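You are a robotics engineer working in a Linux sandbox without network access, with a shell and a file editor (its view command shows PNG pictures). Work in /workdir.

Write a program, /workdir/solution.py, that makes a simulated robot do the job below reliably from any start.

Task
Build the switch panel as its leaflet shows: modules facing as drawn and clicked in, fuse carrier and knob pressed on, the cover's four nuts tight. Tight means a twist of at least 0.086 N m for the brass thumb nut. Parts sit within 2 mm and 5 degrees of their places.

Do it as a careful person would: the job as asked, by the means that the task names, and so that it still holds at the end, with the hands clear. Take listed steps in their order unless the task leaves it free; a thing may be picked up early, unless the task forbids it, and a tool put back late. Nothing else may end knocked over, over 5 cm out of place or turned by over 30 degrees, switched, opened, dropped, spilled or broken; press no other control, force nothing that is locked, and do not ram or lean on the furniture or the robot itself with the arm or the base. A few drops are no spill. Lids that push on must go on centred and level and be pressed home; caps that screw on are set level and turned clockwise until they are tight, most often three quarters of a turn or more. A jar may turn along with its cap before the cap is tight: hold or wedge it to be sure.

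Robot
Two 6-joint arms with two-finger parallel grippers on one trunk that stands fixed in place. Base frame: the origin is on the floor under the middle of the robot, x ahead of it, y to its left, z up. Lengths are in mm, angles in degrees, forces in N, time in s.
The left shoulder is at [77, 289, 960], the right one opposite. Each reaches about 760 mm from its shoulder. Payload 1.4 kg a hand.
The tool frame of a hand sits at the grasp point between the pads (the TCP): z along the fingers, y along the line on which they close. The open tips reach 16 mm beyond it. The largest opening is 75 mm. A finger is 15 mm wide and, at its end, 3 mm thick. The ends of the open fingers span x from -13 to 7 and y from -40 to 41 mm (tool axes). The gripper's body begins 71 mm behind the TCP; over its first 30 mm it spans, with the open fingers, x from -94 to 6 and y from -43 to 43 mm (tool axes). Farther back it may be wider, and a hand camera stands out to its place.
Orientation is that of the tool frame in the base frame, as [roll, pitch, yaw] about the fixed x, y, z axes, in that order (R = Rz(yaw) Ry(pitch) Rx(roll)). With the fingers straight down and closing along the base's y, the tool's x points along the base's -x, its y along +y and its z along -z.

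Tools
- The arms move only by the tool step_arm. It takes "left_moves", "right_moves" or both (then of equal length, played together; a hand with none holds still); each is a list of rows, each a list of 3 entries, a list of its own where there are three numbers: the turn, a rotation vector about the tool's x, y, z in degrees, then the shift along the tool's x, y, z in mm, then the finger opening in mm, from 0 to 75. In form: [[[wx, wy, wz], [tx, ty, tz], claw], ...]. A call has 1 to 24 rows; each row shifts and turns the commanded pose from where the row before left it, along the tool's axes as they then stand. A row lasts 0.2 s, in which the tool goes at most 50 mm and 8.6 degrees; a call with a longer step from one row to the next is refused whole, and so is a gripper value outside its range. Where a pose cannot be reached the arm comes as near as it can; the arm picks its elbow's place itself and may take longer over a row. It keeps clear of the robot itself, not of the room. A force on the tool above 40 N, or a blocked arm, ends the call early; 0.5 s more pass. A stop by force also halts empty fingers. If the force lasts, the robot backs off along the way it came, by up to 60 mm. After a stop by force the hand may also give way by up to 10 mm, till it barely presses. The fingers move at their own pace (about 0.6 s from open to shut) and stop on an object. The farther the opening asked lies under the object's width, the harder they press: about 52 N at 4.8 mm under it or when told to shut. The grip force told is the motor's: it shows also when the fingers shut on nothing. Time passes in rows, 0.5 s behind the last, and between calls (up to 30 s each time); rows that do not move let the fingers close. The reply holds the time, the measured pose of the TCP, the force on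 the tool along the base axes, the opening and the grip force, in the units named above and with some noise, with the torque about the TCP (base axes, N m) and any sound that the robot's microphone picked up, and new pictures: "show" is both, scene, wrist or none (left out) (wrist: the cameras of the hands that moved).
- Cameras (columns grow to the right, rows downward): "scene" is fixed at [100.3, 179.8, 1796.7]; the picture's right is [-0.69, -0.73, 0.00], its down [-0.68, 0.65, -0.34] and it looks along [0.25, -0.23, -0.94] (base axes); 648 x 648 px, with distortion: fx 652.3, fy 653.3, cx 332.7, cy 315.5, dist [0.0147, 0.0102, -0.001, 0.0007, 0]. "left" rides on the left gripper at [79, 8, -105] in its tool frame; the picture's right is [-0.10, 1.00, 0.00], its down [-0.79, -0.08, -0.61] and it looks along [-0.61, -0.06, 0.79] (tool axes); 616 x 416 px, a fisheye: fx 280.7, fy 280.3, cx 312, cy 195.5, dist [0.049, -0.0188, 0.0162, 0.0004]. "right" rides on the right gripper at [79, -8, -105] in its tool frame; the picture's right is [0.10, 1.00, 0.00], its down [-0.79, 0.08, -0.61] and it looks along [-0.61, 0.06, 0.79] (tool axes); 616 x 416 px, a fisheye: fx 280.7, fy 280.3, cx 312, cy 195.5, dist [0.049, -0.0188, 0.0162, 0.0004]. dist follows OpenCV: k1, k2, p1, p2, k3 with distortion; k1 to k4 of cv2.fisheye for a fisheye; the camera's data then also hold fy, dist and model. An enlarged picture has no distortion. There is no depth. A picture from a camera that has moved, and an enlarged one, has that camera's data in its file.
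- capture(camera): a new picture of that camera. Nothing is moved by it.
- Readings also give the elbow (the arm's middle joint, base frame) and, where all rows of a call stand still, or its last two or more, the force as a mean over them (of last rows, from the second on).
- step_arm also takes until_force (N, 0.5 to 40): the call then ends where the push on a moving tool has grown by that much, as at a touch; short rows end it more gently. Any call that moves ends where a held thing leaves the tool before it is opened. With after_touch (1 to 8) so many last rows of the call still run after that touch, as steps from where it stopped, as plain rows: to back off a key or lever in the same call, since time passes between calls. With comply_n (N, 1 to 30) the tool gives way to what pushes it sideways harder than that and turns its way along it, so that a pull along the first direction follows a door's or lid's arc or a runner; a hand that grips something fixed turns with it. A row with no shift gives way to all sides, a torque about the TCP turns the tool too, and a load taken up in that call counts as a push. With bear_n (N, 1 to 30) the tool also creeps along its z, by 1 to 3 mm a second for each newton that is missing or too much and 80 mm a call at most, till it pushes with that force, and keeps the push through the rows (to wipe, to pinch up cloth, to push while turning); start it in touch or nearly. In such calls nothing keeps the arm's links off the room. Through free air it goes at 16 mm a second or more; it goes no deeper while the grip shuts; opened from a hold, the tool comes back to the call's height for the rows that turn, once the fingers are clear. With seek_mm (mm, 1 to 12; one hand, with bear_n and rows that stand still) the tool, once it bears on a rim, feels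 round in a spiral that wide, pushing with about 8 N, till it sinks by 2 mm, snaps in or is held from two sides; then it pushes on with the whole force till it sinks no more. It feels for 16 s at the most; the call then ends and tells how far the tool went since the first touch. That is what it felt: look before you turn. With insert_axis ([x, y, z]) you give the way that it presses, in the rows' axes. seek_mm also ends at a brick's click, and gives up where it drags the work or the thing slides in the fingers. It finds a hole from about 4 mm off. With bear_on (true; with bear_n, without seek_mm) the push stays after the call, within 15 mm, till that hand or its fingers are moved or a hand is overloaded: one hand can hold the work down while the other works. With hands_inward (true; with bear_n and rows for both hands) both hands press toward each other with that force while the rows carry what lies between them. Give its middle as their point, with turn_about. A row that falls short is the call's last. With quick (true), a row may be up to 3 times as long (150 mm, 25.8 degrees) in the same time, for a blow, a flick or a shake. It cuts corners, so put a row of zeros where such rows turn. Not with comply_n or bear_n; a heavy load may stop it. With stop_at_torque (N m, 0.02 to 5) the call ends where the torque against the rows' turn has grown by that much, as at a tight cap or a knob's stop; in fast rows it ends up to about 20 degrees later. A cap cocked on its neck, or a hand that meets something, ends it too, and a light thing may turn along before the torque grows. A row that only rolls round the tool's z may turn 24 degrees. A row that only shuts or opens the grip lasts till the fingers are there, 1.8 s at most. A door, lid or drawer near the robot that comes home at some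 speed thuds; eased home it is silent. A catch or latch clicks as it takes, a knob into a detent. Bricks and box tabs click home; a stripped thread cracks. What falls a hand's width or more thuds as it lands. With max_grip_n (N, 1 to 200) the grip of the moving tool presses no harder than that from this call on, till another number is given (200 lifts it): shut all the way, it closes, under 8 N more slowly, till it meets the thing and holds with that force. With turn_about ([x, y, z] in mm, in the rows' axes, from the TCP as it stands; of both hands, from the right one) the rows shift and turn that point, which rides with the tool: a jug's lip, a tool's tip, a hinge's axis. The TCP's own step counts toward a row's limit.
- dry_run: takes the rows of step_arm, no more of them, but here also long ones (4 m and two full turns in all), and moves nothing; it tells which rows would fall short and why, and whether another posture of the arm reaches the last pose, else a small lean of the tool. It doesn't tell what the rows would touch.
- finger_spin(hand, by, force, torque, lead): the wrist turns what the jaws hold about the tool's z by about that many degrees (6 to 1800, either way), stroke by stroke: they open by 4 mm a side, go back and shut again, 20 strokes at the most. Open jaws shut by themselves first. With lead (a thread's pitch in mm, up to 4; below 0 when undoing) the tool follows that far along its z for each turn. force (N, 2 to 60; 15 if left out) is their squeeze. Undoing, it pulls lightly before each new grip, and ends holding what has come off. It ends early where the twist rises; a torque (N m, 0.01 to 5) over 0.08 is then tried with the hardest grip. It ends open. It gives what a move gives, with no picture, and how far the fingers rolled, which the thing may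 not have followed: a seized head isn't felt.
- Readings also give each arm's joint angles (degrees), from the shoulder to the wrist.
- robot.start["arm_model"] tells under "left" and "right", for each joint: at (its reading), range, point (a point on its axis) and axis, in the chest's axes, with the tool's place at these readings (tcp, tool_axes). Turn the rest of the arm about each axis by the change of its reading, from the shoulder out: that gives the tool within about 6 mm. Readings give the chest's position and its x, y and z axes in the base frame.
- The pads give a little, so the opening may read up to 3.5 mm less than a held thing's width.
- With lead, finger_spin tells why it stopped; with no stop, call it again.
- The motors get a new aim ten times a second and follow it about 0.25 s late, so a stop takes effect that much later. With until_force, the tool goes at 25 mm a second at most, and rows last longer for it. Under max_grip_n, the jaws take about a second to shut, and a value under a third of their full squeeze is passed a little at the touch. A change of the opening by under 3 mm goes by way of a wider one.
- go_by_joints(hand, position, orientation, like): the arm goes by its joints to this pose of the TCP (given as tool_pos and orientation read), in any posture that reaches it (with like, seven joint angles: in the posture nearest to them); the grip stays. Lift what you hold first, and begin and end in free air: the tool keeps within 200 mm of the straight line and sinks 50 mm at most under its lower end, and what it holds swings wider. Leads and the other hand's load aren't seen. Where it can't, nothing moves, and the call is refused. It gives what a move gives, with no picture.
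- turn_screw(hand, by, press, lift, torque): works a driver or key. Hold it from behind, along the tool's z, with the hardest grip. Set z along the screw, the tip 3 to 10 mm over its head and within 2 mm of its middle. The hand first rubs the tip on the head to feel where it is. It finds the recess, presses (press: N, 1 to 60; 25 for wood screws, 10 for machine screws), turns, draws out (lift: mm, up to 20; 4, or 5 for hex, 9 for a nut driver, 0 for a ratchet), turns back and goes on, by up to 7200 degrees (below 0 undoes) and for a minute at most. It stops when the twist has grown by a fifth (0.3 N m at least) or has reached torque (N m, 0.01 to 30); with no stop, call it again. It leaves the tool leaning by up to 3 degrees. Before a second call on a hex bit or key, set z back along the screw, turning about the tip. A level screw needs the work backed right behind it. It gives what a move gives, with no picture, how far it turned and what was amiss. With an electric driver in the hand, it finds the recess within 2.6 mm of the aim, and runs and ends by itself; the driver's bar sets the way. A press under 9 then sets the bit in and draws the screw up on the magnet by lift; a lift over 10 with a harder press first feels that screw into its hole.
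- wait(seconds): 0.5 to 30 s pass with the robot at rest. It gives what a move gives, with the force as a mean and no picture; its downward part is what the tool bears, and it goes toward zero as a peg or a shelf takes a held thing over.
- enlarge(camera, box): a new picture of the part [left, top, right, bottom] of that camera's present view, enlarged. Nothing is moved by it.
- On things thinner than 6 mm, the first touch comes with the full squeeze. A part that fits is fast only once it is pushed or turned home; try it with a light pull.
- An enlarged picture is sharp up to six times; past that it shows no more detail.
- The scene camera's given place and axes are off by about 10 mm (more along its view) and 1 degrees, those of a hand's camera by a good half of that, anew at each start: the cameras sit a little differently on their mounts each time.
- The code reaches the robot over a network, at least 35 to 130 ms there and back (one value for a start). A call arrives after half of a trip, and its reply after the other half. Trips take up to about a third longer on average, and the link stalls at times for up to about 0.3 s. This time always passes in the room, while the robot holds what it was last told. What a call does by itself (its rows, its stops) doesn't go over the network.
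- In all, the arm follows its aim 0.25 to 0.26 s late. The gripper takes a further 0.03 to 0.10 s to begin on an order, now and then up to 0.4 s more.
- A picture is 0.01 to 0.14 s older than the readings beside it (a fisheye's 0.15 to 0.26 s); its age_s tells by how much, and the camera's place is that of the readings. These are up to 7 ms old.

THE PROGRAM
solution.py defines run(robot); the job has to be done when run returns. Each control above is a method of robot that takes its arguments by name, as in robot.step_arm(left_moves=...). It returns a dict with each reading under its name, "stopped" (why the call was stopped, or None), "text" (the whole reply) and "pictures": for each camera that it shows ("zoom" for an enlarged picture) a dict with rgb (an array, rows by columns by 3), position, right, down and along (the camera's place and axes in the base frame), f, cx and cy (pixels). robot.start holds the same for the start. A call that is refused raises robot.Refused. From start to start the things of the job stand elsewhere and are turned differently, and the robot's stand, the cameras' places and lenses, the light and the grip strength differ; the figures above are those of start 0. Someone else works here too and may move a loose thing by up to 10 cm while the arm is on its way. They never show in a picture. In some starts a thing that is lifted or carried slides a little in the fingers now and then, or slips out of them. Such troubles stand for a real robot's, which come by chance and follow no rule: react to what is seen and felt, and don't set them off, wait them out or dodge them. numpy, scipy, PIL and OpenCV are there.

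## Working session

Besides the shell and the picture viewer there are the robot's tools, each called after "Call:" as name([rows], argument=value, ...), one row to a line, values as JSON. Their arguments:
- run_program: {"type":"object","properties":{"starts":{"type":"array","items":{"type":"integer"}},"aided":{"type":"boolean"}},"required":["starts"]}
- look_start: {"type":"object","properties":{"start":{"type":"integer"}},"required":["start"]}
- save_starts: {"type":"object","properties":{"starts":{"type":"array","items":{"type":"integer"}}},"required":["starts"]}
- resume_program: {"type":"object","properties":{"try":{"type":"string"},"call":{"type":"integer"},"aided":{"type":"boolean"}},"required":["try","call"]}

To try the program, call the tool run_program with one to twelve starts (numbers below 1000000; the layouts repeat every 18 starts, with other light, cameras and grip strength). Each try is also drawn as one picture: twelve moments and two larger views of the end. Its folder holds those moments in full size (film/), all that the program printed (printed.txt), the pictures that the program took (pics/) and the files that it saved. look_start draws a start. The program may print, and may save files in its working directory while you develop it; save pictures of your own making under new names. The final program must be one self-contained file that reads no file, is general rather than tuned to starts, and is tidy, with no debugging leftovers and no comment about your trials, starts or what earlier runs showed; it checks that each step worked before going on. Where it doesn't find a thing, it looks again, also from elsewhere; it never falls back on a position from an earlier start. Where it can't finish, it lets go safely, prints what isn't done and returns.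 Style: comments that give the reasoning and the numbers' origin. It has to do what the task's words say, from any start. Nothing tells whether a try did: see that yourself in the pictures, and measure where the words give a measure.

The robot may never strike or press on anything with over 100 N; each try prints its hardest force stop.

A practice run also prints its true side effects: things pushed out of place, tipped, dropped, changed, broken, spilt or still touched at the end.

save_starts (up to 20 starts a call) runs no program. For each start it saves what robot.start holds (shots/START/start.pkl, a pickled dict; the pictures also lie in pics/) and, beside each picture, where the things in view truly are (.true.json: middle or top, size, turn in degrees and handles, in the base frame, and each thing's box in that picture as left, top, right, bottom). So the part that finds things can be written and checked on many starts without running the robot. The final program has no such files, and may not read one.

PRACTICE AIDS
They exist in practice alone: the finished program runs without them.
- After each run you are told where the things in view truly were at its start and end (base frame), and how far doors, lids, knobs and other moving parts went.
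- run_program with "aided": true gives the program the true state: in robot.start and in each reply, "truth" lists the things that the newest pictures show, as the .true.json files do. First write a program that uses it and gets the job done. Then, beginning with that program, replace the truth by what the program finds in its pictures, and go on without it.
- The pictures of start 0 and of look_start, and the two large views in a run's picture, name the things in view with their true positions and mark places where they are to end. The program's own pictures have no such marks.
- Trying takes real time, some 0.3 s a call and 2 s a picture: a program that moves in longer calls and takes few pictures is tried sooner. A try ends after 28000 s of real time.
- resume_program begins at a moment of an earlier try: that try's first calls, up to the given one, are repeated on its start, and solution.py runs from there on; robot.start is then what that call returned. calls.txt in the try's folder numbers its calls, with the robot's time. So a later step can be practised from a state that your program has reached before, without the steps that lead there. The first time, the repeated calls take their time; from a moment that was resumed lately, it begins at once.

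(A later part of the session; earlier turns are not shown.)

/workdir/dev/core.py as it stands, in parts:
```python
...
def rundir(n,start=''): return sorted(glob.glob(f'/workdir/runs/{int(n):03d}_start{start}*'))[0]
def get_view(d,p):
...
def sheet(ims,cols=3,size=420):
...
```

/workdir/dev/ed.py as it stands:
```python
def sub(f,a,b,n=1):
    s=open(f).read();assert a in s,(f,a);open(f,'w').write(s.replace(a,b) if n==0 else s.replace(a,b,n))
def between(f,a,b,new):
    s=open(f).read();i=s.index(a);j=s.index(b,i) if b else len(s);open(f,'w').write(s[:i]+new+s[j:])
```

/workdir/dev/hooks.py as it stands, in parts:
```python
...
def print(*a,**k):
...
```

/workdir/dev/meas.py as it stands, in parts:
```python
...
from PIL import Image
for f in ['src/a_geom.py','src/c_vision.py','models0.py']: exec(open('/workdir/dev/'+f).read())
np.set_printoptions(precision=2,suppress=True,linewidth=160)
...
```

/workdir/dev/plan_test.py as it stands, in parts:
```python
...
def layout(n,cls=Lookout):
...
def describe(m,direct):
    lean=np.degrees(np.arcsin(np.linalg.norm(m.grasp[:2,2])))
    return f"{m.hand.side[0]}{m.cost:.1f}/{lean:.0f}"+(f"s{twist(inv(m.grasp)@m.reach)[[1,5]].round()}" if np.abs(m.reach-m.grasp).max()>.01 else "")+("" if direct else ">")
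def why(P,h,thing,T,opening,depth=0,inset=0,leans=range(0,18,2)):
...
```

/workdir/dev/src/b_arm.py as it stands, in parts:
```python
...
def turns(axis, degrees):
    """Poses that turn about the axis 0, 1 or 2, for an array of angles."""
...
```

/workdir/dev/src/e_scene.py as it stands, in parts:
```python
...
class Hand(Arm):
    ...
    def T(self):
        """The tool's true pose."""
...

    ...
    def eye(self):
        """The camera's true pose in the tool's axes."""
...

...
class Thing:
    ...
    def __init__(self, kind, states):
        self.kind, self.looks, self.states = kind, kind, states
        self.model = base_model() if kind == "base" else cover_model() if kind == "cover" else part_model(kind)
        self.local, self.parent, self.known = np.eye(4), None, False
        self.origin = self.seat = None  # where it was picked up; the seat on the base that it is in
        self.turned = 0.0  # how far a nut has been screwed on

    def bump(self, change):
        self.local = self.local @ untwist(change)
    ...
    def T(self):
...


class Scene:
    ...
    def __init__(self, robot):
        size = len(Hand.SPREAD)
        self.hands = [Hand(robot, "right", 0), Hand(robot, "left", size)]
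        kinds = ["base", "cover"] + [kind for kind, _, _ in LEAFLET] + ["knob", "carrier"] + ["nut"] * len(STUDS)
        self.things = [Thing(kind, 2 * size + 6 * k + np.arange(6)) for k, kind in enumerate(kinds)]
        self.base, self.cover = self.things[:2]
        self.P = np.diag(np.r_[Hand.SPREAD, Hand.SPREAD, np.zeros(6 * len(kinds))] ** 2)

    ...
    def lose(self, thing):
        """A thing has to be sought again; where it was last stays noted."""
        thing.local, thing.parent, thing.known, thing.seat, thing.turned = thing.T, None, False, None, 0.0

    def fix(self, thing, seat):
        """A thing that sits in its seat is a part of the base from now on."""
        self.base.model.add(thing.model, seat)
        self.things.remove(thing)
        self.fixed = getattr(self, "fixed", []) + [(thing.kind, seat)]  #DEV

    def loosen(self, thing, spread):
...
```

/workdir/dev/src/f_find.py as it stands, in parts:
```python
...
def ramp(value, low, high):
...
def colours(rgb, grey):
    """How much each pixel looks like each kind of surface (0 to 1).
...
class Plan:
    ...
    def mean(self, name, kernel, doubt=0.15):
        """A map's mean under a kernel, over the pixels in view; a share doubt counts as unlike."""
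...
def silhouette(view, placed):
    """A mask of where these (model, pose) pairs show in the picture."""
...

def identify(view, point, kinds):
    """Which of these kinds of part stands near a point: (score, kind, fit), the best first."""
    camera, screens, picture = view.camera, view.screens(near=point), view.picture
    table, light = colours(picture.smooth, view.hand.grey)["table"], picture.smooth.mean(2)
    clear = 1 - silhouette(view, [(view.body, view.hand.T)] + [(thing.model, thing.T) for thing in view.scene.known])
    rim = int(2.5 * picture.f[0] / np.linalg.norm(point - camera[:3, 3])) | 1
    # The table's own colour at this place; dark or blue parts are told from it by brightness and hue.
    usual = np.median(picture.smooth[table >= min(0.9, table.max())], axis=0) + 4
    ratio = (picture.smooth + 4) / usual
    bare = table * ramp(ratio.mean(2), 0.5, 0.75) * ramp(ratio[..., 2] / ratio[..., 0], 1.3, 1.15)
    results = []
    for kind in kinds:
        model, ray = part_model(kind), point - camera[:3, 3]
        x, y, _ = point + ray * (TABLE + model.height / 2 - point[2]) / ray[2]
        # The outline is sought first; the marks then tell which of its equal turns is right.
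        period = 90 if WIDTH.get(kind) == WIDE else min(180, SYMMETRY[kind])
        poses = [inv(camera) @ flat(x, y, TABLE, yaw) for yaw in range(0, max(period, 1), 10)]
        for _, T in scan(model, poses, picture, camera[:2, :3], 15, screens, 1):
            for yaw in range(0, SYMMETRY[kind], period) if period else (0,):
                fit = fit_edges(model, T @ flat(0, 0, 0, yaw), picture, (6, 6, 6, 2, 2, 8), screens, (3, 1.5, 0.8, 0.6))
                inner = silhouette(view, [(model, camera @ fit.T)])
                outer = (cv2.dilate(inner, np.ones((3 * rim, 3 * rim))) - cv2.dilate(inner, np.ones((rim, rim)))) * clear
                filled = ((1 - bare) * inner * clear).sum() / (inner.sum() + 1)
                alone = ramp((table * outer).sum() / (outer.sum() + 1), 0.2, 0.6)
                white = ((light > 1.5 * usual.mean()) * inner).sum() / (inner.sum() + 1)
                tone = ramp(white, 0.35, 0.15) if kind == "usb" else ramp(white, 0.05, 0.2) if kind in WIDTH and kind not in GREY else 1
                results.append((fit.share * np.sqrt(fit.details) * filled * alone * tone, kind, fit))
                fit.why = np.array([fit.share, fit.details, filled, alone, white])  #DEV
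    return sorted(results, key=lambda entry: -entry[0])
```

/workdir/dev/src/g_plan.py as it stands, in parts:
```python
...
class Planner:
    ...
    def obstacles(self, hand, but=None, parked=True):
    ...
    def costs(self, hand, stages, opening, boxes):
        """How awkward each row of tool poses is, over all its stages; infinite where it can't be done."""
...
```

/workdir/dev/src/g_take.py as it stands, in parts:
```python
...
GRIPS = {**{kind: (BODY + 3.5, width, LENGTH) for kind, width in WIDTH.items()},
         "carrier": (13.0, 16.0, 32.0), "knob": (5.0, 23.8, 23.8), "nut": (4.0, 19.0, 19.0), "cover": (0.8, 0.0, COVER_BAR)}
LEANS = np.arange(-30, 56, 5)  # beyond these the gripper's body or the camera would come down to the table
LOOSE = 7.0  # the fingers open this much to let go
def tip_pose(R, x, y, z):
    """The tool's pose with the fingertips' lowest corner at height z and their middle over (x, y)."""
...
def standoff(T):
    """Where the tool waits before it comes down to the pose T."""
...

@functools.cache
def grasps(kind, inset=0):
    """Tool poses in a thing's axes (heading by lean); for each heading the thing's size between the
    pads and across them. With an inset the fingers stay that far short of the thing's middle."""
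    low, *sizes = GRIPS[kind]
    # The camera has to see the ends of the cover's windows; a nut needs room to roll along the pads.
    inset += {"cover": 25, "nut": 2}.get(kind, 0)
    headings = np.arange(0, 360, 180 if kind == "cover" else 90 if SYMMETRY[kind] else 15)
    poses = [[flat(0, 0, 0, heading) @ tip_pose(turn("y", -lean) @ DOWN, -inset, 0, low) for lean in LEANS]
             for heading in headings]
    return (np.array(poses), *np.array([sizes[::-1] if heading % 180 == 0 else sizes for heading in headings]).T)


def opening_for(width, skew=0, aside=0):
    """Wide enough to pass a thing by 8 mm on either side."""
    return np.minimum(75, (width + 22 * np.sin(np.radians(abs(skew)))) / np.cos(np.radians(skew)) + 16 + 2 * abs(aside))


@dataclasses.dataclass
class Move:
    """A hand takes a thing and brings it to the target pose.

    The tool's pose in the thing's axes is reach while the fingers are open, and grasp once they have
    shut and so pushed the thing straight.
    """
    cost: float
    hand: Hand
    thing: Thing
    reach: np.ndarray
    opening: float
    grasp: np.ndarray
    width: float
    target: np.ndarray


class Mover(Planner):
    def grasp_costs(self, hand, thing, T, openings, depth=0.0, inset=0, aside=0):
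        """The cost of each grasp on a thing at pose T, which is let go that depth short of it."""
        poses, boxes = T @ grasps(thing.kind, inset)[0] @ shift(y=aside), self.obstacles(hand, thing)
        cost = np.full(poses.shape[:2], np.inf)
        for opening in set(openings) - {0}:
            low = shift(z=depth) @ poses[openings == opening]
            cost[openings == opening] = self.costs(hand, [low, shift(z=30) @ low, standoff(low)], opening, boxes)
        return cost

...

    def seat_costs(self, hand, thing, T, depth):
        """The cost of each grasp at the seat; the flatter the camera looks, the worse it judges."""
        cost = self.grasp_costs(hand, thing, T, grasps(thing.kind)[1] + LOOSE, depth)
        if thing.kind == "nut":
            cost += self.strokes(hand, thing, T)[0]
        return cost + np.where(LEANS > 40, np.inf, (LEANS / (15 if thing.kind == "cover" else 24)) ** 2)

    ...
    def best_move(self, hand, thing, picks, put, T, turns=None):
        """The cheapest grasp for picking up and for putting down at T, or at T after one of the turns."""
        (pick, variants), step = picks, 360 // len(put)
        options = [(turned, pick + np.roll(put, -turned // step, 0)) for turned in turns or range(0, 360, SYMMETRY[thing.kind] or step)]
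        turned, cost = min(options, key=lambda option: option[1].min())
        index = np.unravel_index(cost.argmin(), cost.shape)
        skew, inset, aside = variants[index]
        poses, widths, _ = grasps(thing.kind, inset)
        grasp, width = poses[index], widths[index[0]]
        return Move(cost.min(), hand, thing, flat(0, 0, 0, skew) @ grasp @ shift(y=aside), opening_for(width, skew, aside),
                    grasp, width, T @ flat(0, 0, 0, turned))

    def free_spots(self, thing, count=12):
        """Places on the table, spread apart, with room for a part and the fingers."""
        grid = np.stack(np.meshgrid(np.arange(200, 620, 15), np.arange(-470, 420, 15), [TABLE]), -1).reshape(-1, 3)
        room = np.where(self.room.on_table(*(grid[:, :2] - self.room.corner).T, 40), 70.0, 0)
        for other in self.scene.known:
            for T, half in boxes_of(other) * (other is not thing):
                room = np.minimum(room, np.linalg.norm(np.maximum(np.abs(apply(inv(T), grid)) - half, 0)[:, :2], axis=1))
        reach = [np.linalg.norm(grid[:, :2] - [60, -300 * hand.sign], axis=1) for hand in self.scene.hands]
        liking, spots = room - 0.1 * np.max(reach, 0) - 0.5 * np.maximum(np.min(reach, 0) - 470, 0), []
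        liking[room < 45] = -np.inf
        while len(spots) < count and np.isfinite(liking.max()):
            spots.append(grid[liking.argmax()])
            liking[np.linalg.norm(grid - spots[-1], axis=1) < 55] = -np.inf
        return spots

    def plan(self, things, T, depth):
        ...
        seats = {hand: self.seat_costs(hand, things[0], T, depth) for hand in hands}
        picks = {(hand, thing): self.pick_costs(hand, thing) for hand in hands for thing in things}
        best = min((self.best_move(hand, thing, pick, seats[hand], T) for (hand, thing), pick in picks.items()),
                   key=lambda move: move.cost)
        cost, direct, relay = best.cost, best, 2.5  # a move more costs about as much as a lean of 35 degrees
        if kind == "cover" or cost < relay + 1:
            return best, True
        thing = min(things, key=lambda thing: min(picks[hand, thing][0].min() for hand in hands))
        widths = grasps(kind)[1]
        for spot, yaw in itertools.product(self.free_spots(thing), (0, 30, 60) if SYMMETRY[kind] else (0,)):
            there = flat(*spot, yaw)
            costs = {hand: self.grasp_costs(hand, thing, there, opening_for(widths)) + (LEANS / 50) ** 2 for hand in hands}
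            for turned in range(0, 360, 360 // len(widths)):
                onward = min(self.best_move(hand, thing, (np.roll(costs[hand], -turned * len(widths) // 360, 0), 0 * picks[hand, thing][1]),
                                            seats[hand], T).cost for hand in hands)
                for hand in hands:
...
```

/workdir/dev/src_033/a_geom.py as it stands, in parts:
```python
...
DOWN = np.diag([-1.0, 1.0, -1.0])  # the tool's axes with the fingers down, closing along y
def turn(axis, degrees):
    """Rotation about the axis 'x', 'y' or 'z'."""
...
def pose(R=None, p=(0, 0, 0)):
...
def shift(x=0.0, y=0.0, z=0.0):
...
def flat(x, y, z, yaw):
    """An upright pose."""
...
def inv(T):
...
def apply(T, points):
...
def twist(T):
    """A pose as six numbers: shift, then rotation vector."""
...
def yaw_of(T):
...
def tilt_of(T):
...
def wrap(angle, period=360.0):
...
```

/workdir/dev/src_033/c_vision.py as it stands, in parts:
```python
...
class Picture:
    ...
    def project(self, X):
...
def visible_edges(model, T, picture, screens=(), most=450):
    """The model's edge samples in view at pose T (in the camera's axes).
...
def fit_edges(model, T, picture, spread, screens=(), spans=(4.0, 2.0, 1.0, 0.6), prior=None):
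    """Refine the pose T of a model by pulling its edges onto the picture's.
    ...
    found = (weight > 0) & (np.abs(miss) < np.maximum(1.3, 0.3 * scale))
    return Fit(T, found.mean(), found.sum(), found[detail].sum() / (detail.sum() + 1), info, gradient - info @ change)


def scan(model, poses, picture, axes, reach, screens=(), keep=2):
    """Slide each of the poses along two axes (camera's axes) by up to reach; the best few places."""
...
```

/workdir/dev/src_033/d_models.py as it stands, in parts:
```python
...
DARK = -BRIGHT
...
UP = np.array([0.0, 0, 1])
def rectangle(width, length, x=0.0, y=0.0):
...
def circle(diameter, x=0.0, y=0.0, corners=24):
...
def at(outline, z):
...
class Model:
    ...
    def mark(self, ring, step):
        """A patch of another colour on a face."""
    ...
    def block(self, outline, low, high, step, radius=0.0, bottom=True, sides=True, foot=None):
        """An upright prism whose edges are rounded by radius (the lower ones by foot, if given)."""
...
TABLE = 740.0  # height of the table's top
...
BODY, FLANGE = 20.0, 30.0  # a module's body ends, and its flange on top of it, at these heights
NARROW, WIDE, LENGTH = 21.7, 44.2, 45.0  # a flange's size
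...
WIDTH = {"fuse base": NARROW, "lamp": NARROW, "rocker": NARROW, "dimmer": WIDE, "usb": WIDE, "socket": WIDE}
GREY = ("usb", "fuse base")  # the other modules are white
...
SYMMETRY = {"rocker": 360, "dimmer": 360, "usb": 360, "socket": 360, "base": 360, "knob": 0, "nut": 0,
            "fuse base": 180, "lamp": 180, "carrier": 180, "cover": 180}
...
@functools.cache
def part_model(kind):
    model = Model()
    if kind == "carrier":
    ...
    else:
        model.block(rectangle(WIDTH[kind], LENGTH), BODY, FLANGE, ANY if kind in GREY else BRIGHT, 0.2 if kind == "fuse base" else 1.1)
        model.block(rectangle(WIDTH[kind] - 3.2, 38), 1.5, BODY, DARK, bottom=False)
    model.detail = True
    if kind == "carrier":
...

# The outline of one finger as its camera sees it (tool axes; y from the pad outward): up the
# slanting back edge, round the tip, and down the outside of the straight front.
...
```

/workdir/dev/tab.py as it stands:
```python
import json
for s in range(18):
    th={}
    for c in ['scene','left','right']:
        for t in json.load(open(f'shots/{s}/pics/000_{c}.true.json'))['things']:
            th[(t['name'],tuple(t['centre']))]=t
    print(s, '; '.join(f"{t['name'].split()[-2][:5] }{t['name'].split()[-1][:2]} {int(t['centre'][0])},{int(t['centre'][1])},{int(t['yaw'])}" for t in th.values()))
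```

View /workdir/dev/v/a.png

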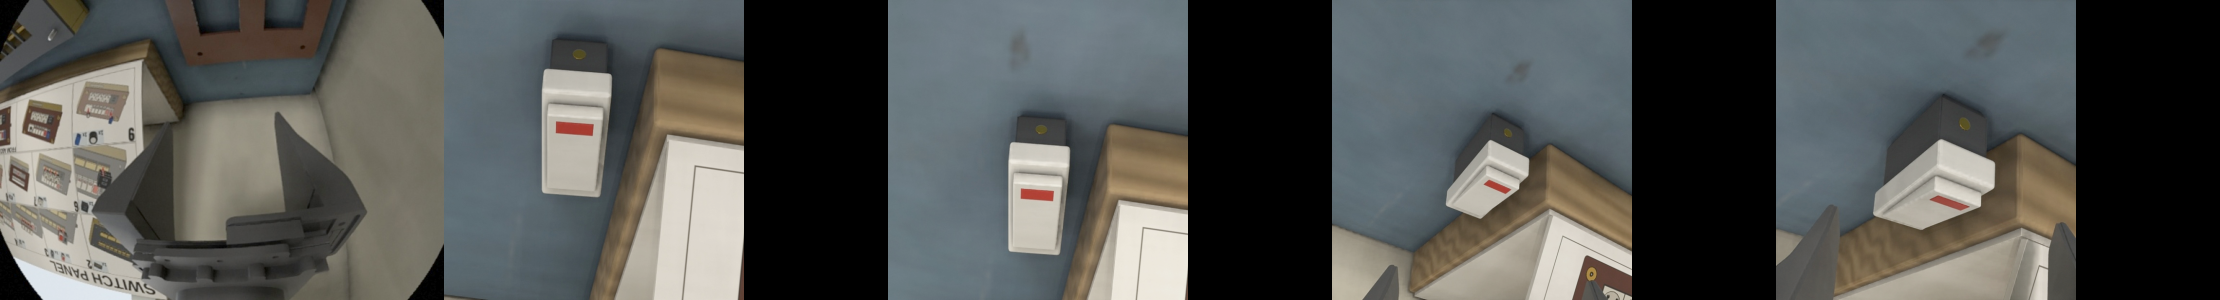

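```bash
cd /workdir/dev; cat > t1.py <<'EOF'
from plan_test import *
for n,xy,kind in ((1,(638,-177),'rocker'),(3,(657,-259),'rocker'),(3,(486,-451),'rocker'),(4,(743,-438),'rocker'),(4,(761,-255),'fuse base'),(4,(668,-233),'usb')):
    job=layout(n);P=job.planner;h=job.right
    t=min(job.scene.known,key=lambda t:np.linalg.norm(t.T[:2,3]-xy))
    if n==1: job.scene.things=[x for x in job.scene.things if x.kind not in('fuse base','rocker') or x is t]
    if n==3: job.scene.things=[x for x in job.scene.things if x.kind not in('fuse base','rocker') or x is t]
    boxes=P.obstacles(h,t);res=[];t0=time.time()
    for aside,skew,inset,cant in itertools.product((0,-7,7),(0,-8,8,-15,15),(0,8,15),(0,-12,12,-20,20)):
        poses,widths,lengths=grasps(t.kind,inset)
        C=shift(z=13)@pose(turn('x',cant))@shift(z=-13)
        R=shift(z=-2*(cant!=0))@t.T@flat(0,0,0,skew)@poses@C@shift(y=aside)
        for k in range(4):
            if inset+widths[k]/2*np.tan(np.radians(abs(skew)))+4.5>lengths[k]/2: continue
            c=P.costs(h,[R[k],shift(z=30)@R[k],standoff(R[k])],opening_for(widths[k],np.hypot(skew,cant),aside),boxes)+(LEANS/50)**2
            res.append((round(c.min(),1),aside,skew,inset,cant,widths[k],LEANS[c.argmin()]))
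    print(n,xy,round(time.time()-t0))
    for name,f in (('all',lambda r:1),('nocant',lambda r:r[4]==0),('noskew',lambda r:r[2]==0),('cant12',lambda r:abs(r[4])<13)):
        print('  ',name,[tuple(map(float,r)) for r in sorted(filter(f,res),key=lambda r:r[0]+abs(r[2])/12+r[3]/8+abs(r[1])/4+abs(r[4])/10)[:2]])
EOF
python3 t1.py
```

```text
1 (638, -177) 2
   all [(1.4, 0.0, -8.0, 0.0, 20.0, 21.7, 55.0), (1.2, 0.0, -15.0, 0.0, 20.0, 21.7, 55.0)]
   nocant [(inf, 0.0, 0.0, 0.0, 0.0, 45.0, -30.0), (inf, 0.0, 0.0, 0.0, 0.0, 21.7, -30.0)]
   noskew [(1.8, -7.0, 0.0, 0.0, -20.0, 45.0, 40.0), (11.3, -7.0, 0.0, 0.0, -12.0, 45.0, 40.0)]
   cant12 [(2.2, -7.0, 8.0, 0.0, -12.0, 45.0, 45.0), (2.0, -7.0, 15.0, 0.0, -12.0, 45.0, 45.0)]
3 (657, -259) 3
   all [(0.3, 0.0, 0.0, 0.0, -20.0, 45.0, 0.0), (0.0, 0.0, -8.0, 0.0, -20.0, 45.0, -5.0)]
   nocant [(1.5, 0.0, 0.0, 15.0, 0.0, 21.7, 45.0), (0.9, 0.0, 8.0, 15.0, 0.0, 21.7, 35.0)]
   noskew [(0.3, 0.0, 0.0, 0.0, -20.0, 45.0, 0.0), (1.2, 0.0, 0.0, 0.0, 20.0, 45.0, 40.0)]
   cant12 [(1.5, 0.0, 0.0, 15.0, 0.0, 21.7, 45.0), (0.9, 0.0, 8.0, 15.0, 0.0, 21.7, 35.0)]
3 (486, -451) 4
   all [(0.0, 0.0, 0.0, 0.0, 0.0, 45.0, 5.0), (0.0, 0.0, 0.0, 0.0, 0.0, 21.7, 5.0)]
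   nocant [(0.0, 0.0, 0.0, 0.0, 0.0, 45.0, 5.0), (0.0, 0.0, 0.0, 0.0, 0.0, 21.7, 5.0)]
   noskew [(0.0, 0.0, 0.0, 0.0, 0.0, 45.0, 5.0), (0.0, 0.0, 0.0, 0.0, 0.0, 21.7, 5.0)]
   cant12 [(0.0, 0.0, 0.0, 0.0, 0.0, 45.0, 5.0), (0.0, 0.0, 0.0, 0.0, 0.0, 21.7, 5.0)]
4 (743, -438) 1
   all [(1.6, 0.0, 0.0, 0.0, 20.0, 21.7, 55.0), (1.3, 0.0, -8.0, 0.0, 20.0, 21.7, 55.0)]
   nocant [(inf, 0.0, 0.0, 0.0, 0.0, 45.0, -30.0), (inf, 0.0, 0.0, 0.0, 0.0, 21.7, -30.0)]
   noskew [(1.6, 0.0, 0.0, 0.0, 20.0, 21.7, 55.0), (1.4, 0.0, 0.0, 8.0, 20.0, 21.7, 55.0)]
   cant12 [(1.6, 0.0, -15.0, 0.0, 12.0, 21.7, 55.0), (2.8, 0.0, -8.0, 0.0, 12.0, 21.7, 55.0)]
4 (761, -255) 1
   all [(2.0, 0.0, -8.0, 0.0, 0.0, 21.7, 55.0), (1.5, 0.0, 0.0, 0.0, 12.0, 21.7, 55.0)]
   nocant [(2.0, 0.0, -8.0, 0.0, 0.0, 21.7, 55.0), (1.6, 0.0, -15.0, 0.0, 0.0, 21.7, 55.0)]
   noskew [(1.5, 0.0, 0.0, 0.0, 12.0, 21.7, 55.0), (1.3, 0.0, 0.0, 0.0, 20.0, 21.7, 55.0)]
   cant12 [(2.0, 0.0, -8.0, 0.0, 0.0, 21.7, 55.0), (1.5, 0.0, 0.0, 0.0, 12.0, 21.7, 55.0)]
4 (668, -233) 2
   all [(0.6, 0.0, 0.0, 0.0, -12.0, 44.2, 30.0), (0.8, 0.0, 0.0, 0.0, 12.0, 45.0, 40.0)]
   nocant [(1.6, 0.0, -15.0, 0.0, 0.0, 45.0, 45.0), (2.2, 0.0, 0.0, 8.0, 0.0, 44.2, 45.0)]
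   noskew [(0.6, 0.0, 0.0, 0.0, -12.0, 44.2, 30.0), (0.8, 0.0, 0.0, 0.0, 12.0, 45.0, 40.0)]
   cant12 [(0.6, 0.0, 0.0, 0.0, -12.0, 44.2, 30.0), (0.8, 0.0, 0.0, 0.0, 12.0, 45.0, 40.0)]
```

```bash
cd /workdir/dev; cat > /tmp/e3.py <<'EOF'
import sys; sys.path.insert(0,'/workdir/dev')
from ed import *
f='src/g_take.py'
between(f,'@functools.cache\ndef grasps','@dataclasses.dataclass','''@functools.cache
def grasps(kind):
    """Tool poses in a thing's axes (heading by lean); for each heading the thing's size between the
    pads and across them."""
    low, *sizes = GRIPS[kind]
    # The camera has to see the ends of the cover's windows; a nut needs room to roll along the pads.
    inset = {"cover": 25, "nut": 2}.get(kind, 0)
    headings = np.arange(0, 360, 180 if kind == "cover" else 90 if SYMMETRY[kind] else 15)
    poses = [[flat(0, 0, 0, heading) @ tip_pose(turn("y", -lean) @ DOWN, -inset, 0, low) for lean in LEANS]
             for heading in headings]
    return (np.array(poses), *np.array([sizes[::-1] if heading % 180 == 0 else sizes for heading in headings]).T)


def opening_for(width, slant=0):
    """Wide enough to pass a thing by 8 mm on either side, with the fingers that many degrees off square."""
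    return (width + 22 * np.sin(np.radians(slant))) / np.cos(np.radians(slant)) + 16


def oddness(variant):
    return np.abs(variant) @ [1 / 6, 1 / 8, 1 / 8, 1 / 4]


# Next to a wall or at the end of the reach the fingers may come askew, canted sideways (degrees), short
# of the thing's middle, or with the thing nearer to one of them (mm). The plainest come first.
VARIANTS = sorted(itertools.product((0, -8, 8, -15, 15), (0, -10, 10, -18, 18), (0, 8, 15), (0, -7, 7)), key=oddness)


def varied(kind, skew, cant, inset, aside):
    """A variant of all grasps: the tool's poses with the fingers open and shut, and their opening."""
    poses, widths, lengths = grasps(kind)
    frames = turns(2, np.arange(len(poses)) * 360 / len(poses))[:, None] @ shift(-inset, 0, GRIPS[kind][0])
    shut = frames @ shift(-inset) @ np.linalg.inv(frames) @ poses
    reach = frames @ pose(turn("z", skew) @ turn("x", cant)) @ np.linalg.inv(frames) @ shut @ shift(y=aside)
    reach[..., 2, 3] -= 0.35 * widths[:, None] * np.sin(np.radians(abs(cant)))  # the higher finger has to get a hold
    on_face = inset + widths / 2 * np.tan(np.radians(abs(skew))) + 4.5 <= lengths / 2
    openings = np.minimum(75, opening_for(widths, np.hypot(skew, cant)) + 2 * abs(aside))
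    return reach, shut, openings * (on_face | (skew == inset == 0))


''')
between(f,'    def grasp_costs','    def seat_costs','''    def grasp_costs(self, hand, thing, poses, openings):
        """The cost of coming down onto each of these tool poses; each row has its own opening (0: none)."""
        boxes, cost = self.obstacles(hand, thing), np.full(poses.shape[:2], np.inf)
        for opening in set(openings) - {0}:
            low = poses[openings == opening]
            cost[openings == opening] = self.costs(hand, [low, shift(z=30) @ low, standoff(low)], opening, boxes)
        return cost

    def pick_costs(self, hand, thing):
        """The cost of each grasp where the thing stands, and the variant that it takes."""
        costs = []
        for variant in VARIANTS if thing.kind in (*WIDTH, "carrier") else VARIANTS[:1]:
            if costs and oddness(variant) > np.min(costs):
                break
            reach, _, openings = varied(thing.kind, *variant)
            costs.append(self.grasp_costs(hand, thing, thing.T @ reach, openings) + oddness(variant) + (LEANS / 50) ** 2)
        return np.min(costs, 0), np.array(VARIANTS)[np.argmin(costs, 0)]

''')
sub(f,'''        cost = self.grasp_costs(hand, thing, T, grasps(thing.kind)[1] + LOOSE, depth)
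''','''        poses, widths, _ = grasps(thing.kind)
        cost = self.grasp_costs(hand, thing, shift(z=depth) @ T @ poses, widths + LOOSE)
''')
between(f,'        skew, inset, aside = variants[index]','    def free_spots','''        reach, grasp, openings = varied(thing.kind, *variants[index])
        return Move(cost.min(), hand, thing, reach[index], openings[index[0]], grasp[index],
                    grasps(thing.kind)[1][index[0]], T @ flat(0, 0, 0, turned))

''')
sub(f,"        widths = grasps(kind)[1]\n","        poses, widths, _ = grasps(kind)\n")
sub(f,"self.grasp_costs(hand, thing, there, opening_for(widths))","self.grasp_costs(hand, thing, there @ poses, opening_for(widths))")
sub('plan_test.py','''f"s{twist(inv(m.grasp)@m.reach)[[1,5]].round()}" if''','''f"s{twist(m.reach@inv(m.grasp))[3:].round()}" if''')
EOF
python3 /tmp/e3.py; (python3 plan_test.py 1 3 5 > /tmp/a.txt &  python3 plan_test.py 4 0 2 > /tmp/b.txt; wait); cat /tmp/a.txt /tmp/b.txt
```

```text
1 fu:r2.9/55>l0.2/5 la:l0.3/10 ro:r0.0/0>l0.4/10 ro:r0.0/0>l0.5/10 ro:r3.2/30 ro:r8.4/40s[-18.   0.  -0.] di:r0.0/0>l0.8/15 us:r0.0/5>l0.0/0 so:r0.9/20 so:r0.6/15 so:r2.5/5 co:l0.4/5 kn:r0.8/15 ca:r0.6/25>l0.3/5 52
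3 fu:r3.4/40 la:r2.8/35 ro:r2.8/30 ro:r0.0/5>r2.9/30 ro:r0.5/25>r2.5/25 ro:r6.2/30 di:r3.2/30 us:r1.3/20 so:r0.7/15 so:r0.5/15 so:r0.6/15 co:l2.5/20 kn:r1.6/25 ca:r2.1/50>l1.3/20 29
5 fu:r0.1/5 la:r0.1/0 ro:r0.1/0 ro:r0.7/5 ro:r1.2/10 ro:r0.7/30>r0.2/5 di:r0.2/10 us:r0.2/10 so:r0.4/5 so:r1.0/15 so:r6.9/35s[  0. -10.   0.] co:l0.5/5 kn:r0.4/5 ca:r3.5/40 37
4 fu:r4.4/55s[  0. -10.  -0.]>l1.1/20 la:r0.1/10>l1.4/25 ro:r0.0/0>l1.9/25 ro:r4.5/40 ro:r0.5/25>l3.1/30 ro:r4.8/55s[18. -0.  0.]>r3.6/30 di:r0.0/5>r2.6/25 us:r2.3/30s[ -0. -10.  -0.]>l0.4/10 so:r2.0/30 so:r1.3/25 so:r2.4/55>r0.6/15 co:l4.3/25 kn:r1.7/25 ca:r0.1/10>l1.6/20 50
0 fu:r4.1/40 la:r0.5/10 ro:r0.6/15 ro:r0.9/20 ro:r1.9/20 ro:r0.1/10>l0.2/10 di:r0.1/10>l0.1/5 us:r1.6/25 so:r1.7/25 so:r3.4/35 so:r0.1/0>l0.6/15 co:l1.2/10 kn:r2.3/30 ca:r3.1/55>r0.4/10 26
2 fu:r4.7/45s[-18.   0.   0.]>l0.5/15 la:r1.3/20 ro:r0.9/20 ro:r0.6/15 ro:r2.1/10 ro:r2.2/45>l0.6/15 di:r1.2/10 us:r2.1/30 so:r0.3/10 so:r0.1/5 so:r0.1/0 co:l0.3/5 kn:r0.5/10 ca:r3.4/50s[ 0. -0. -8.]>r1.5/25 30
```

```bash
cd /workdir/dev; cat > /tmp/e4.py <<'EOF'
import sys; sys.path.insert(0,'/workdir/dev')
from ed import *
f='src/d_models.py'
sub(f,'def part_model(kind):\n','def part_model(kind, fallen=False):\n')
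sub(f,'''        model.block(rectangle(WIDTH[kind] - 3.2, 38), 1.5, BODY, DARK, bottom=False)
''','''        body = rectangle(WIDTH[kind] - 3.2, 38)
        if fallen:  # the chamfered foot and the flange's underside are in view then
            model.block(body, 0, BODY, DARK, foot=3.0)
            model.mark(at(body[::-1], BODY), DARK)
        else:
            model.block(body, 1.5, BODY, DARK, bottom=False)
''')
sub(f,'''# The outline of one finger''','''def resting(model, R):
    """The pose with the axes R in which a part touches the table, its middle over the origin."""
    lowest = (np.concatenate(model.corners) @ R[2]).min()
    return pose(R, (*-R[:2, 2] * model.height / 2, TABLE - lowest))


# The outline of one finger''')
f='src/c_vision.py'
sub(f,'found[detail].sum() / (detail.sum() + 1)','(found[detail].sum() + 2) / (detail.sum() + 3)')
f='src/e_scene.py'
sub(f,'''        self.turned = 0.0  # how far a nut has been screwed on
''','''        self.turned = 0.0  # how far a nut has been screwed on
        self.lost = self.fallen = False  # it has been known before; it was found lying
''')
sub(f,'''        thing.local, thing.parent, thing.known, thing.seat, thing.turned = thing.T, None, False, None, 0.0
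''','''        thing.local, thing.parent, thing.seat, thing.turned = thing.T, None, None, 0.0
        thing.known, thing.lost = False, True
''')
sub(f,'''        self.fixed = getattr(self, "fixed", []) + [(thing.kind, seat)]  #DEV
''','''        self.fixed.append((thing.kind, seat))
''')
sub(f,'''        self.base, self.cover = self.things[:2]
''','''        self.base, self.cover, self.fixed = *self.things[:2], []
''')
f='src/f_find.py'
between(f,'def identify(',None,'''@dataclasses.dataclass
class Guess:
    """What a patch in a picture may be: a part of some kind at the pose T in the room."""
    score: float
    kind: str
    fit: Fit
    T: np.ndarray

    @property
    def fallen(self):
        return tilt_of(self.T) > 12

    def rivals(self, other):
        """Whether the difference matters. How a part lies matters little, for it is looked at anew once righted."""
        if self.kind != other.kind or self.fallen != other.fallen:
            return self.kind != other.kind or tilt_of(inv(self.T) @ other.T) > 30
        return not self.fallen and abs(wrap(yaw_of(self.T) - yaw_of(other.T), SYMMETRY[self.kind] or 1)) > 30


def attitudes(kind, lost):
    """The ways in which a part may rest: it stands, unless it was lost; then also leaning, on a side or on its top."""
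    spins = (0, 90) if SYMMETRY[kind] and WIDTH.get(kind) != WIDE else (0,)
    others = [turn("y", tilt) @ turn("z", spin) for tilt in (45, 85, 150) for spin in spins] + [turn("y", 180)]
    return [np.eye(3)] + others * lost


def identify(view, point, kinds):
    """Guesses at the part near a point, the best first. kinds tells for each kind whether one was lost."""
    camera, screens, picture = view.camera, view.screens(near=point), view.picture
    table, light = colours(picture.smooth, view.hand.grey)["table"], picture.smooth.mean(2)
    clear = 1 - silhouette(view, [(view.body, view.hand.T)] + [(thing.model, thing.T) for thing in view.scene.known])
    ray, floor = point - camera[:3, 3], point[2] - 15
    rim = int(2.5 * picture.f[0] / np.linalg.norm(ray)) | 1
    # The table's own colour at this place; dark or blue parts are told from it by brightness and hue.
    usual = np.median(picture.smooth[table >= min(0.9, table.max())], axis=0) + 4
    ratio = (picture.smooth + 4) / usual
    bare = table * ramp(ratio.mean(2), 0.5, 0.75) * ramp(ratio[..., 2] / ratio[..., 0], 1.3, 1.15)

    def likeness(kind, model, T):
        """A part covers the table, the table shows round it, and a white module that stands looks white."""
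        inner = silhouette(view, [(model, T)])
        outer = (cv2.dilate(inner, np.ones((3 * rim, 3 * rim))) - cv2.dilate(inner, np.ones((rim, rim)))) * clear
        filled = ((1 - bare) * inner * clear).sum() / (inner.sum() + 1)
        alone = ramp((table * outer).sum() / (outer.sum() + 1), 0.2, 0.6)
        white = ((light > 1.5 * usual.mean()) * inner).sum() / (inner.sum() + 1)
        tone = ramp(white, 0.35, 0.15) if kind == "usb" else ramp(white, 0.05, 0.2) if kind in WIDTH and kind not in GREY else 1
        return filled * alone * (tone if tilt_of(T) < 30 else 1)

    guesses = []
    for kind, R in [(kind, R) for kind, lost in kinds.items() for R in attitudes(kind, lost)]:
        stands = tilt_of(R) == 0
        model = part_model(kind, not stands)
        rest = shift(z=floor - TABLE) @ resting(model, R)
        x, y, _ = point + ray * (apply(rest, UP * model.height / 2)[2] - point[2]) / ray[2]
        # The outline is sought first; the marks then tell which of its equal turns is right.
        period = 90 if WIDTH.get(kind) == WIDE else min(180, SYMMETRY[kind])
        poses = [inv(camera) @ flat(x, y, 0, yaw) @ rest for yaw in range(0, 360 if tilt_of(R) % 180 else max(period, 1), 10)]
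        spread = (6, 6, 6, 2, 2, 8) if stands else (6, 6, 6, 12, 12, 12)
        for _, T in scan(model, poses, picture, camera[:2, :3], 22, screens, 1):
            for yaw in range(0, SYMMETRY[kind], period) if period else (0,):
                fit = fit_edges(model, T @ flat(0, 0, 0, yaw), picture, spread, screens, (3.5, 2, 1.2, 0.8, 0.6))
                looks = likeness(kind, model, camera @ fit.T) if floor == TABLE else 1
                guesses.append(Guess(fit.share * np.sqrt(fit.details) * looks, kind, fit, camera @ fit.T))
    return sorted(guesses, key=lambda guess: -guess.score)
''')
EOF
python3 /tmp/e4.py; cat > t1.py <<'EOF'
from core import *
def gshow(v,g):
    im=(255*(v.picture.rgb/255.)**.7).astype(np.uint8);m=part_model(g.kind,g.fallen)
    for u in v.picture.project(apply(g.fit.T,visible_edges(m,g.fit.T,v.picture)[0])): cv2.circle(im,(int(u[0]*8),int(u[1]*8)),10,(0,255,0),-1,cv2.LINE_AA,3)
    return im
if __name__=='__main__':
  ims=[]
  for st,L in ((36,[(123,558,-274),(128,558,-274),(135,564,-278),(147,560,-276),(154,562,-278),(156,564,-280)]),(39,[(187,656,-260),(192,734,-298),(199,738,-298),(201,734,-298),(204,736,-300),(214,738,-298)])):
    for p,x,y in L:
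        v=get_view(rundir(33,st),p);t0=time.time();G=identify(v,np.array([x,y,TABLE+15.]),{'rocker':True})
        g=G[0];r=[o for o in G if g.rivals(o)]
        print(st,p,[(round(float(o.score),2),round(tilt_of(o.T))) for o in G[:4]],'rival',round(r[0].score,2),'share',round(g.fit.share,2),'low',round(apply(g.T,np.concatenate(part_model(g.kind,True).corners))[:,2].min()-740),g.T[:3,2],round(time.time()-t0,1))
        ims.append(gshow(v,g))
  sheet(ims,6,260)
EOF
python3 t1.py
```

```text
36 123 [(0.76, 85), (0.75, 85), (0.32, 76), (0.31, 173)] rival 0.08 share 0.94 low -1 [0.59 0.8  0.09] 4.7
36 128 [(0.75, 84), (0.74, 84), (0.33, 78), (0.32, 78)] rival 0.07 share 0.93 low -1 [0.59 0.8  0.1 ] 4.6
36 135 [(0.76, 85), (0.75, 85), (0.49, 79), (0.48, 79)] rival 0.09 share 0.95 low -2 [0.59 0.8  0.09] 4.9
36 147 [(0.73, 85), (0.72, 85), (0.25, 79), (0.24, 79)] rival 0.16 share 0.91 low 0 [0.59 0.8  0.08] 5.1
36 154 [(0.7, 85), (0.69, 85), (0.31, 53), (0.29, 53)] rival 0.13 share 0.88 low -2 [0.59 0.8  0.09] 4.9
36 156 [(0.75, 86), (0.75, 86), (0.53, 75), (0.39, 173)] rival 0.1 share 0.93 low -1 [0.6  0.8  0.07] 4.8
39 187 [(0.91, 0), (0.22, 155), (0.22, 155), (0.21, 44)] rival 0.22 share 0.94 low -1 [ 0.01 -0.01  1.  ] 4.5
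39 192 [(0.75, 174), (0.75, 174), (0.74, 174), (0.74, 174)] rival 0.14 share 0.96 low -2 [ 0.06  0.09 -0.99] 4.5
39 199 [(0.75, 174), (0.75, 174), (0.75, 174), (0.75, 174)] rival 0.08 share 0.96 low -2 [ 0.05  0.09 -0.99] 5.1
39 201 [(0.75, 174), (0.75, 174), (0.74, 174), (0.74, 174)] rival 0.14 share 0.96 low -2 [ 0.06  0.09 -0.99] 4.7
39 204 [(0.73, 174), (0.72, 174), (0.72, 174), (0.72, 174)] rival 0.13 share 0.94 low -3 [ 0.04  0.09 -0.99] 4.8
39 214 [(0.75, 174), (0.75, 174), (0.75, 174), (0.75, 174)] rival 0.09 share 0.96 low -1 [ 0.05  0.09 -0.99] 5.0
```

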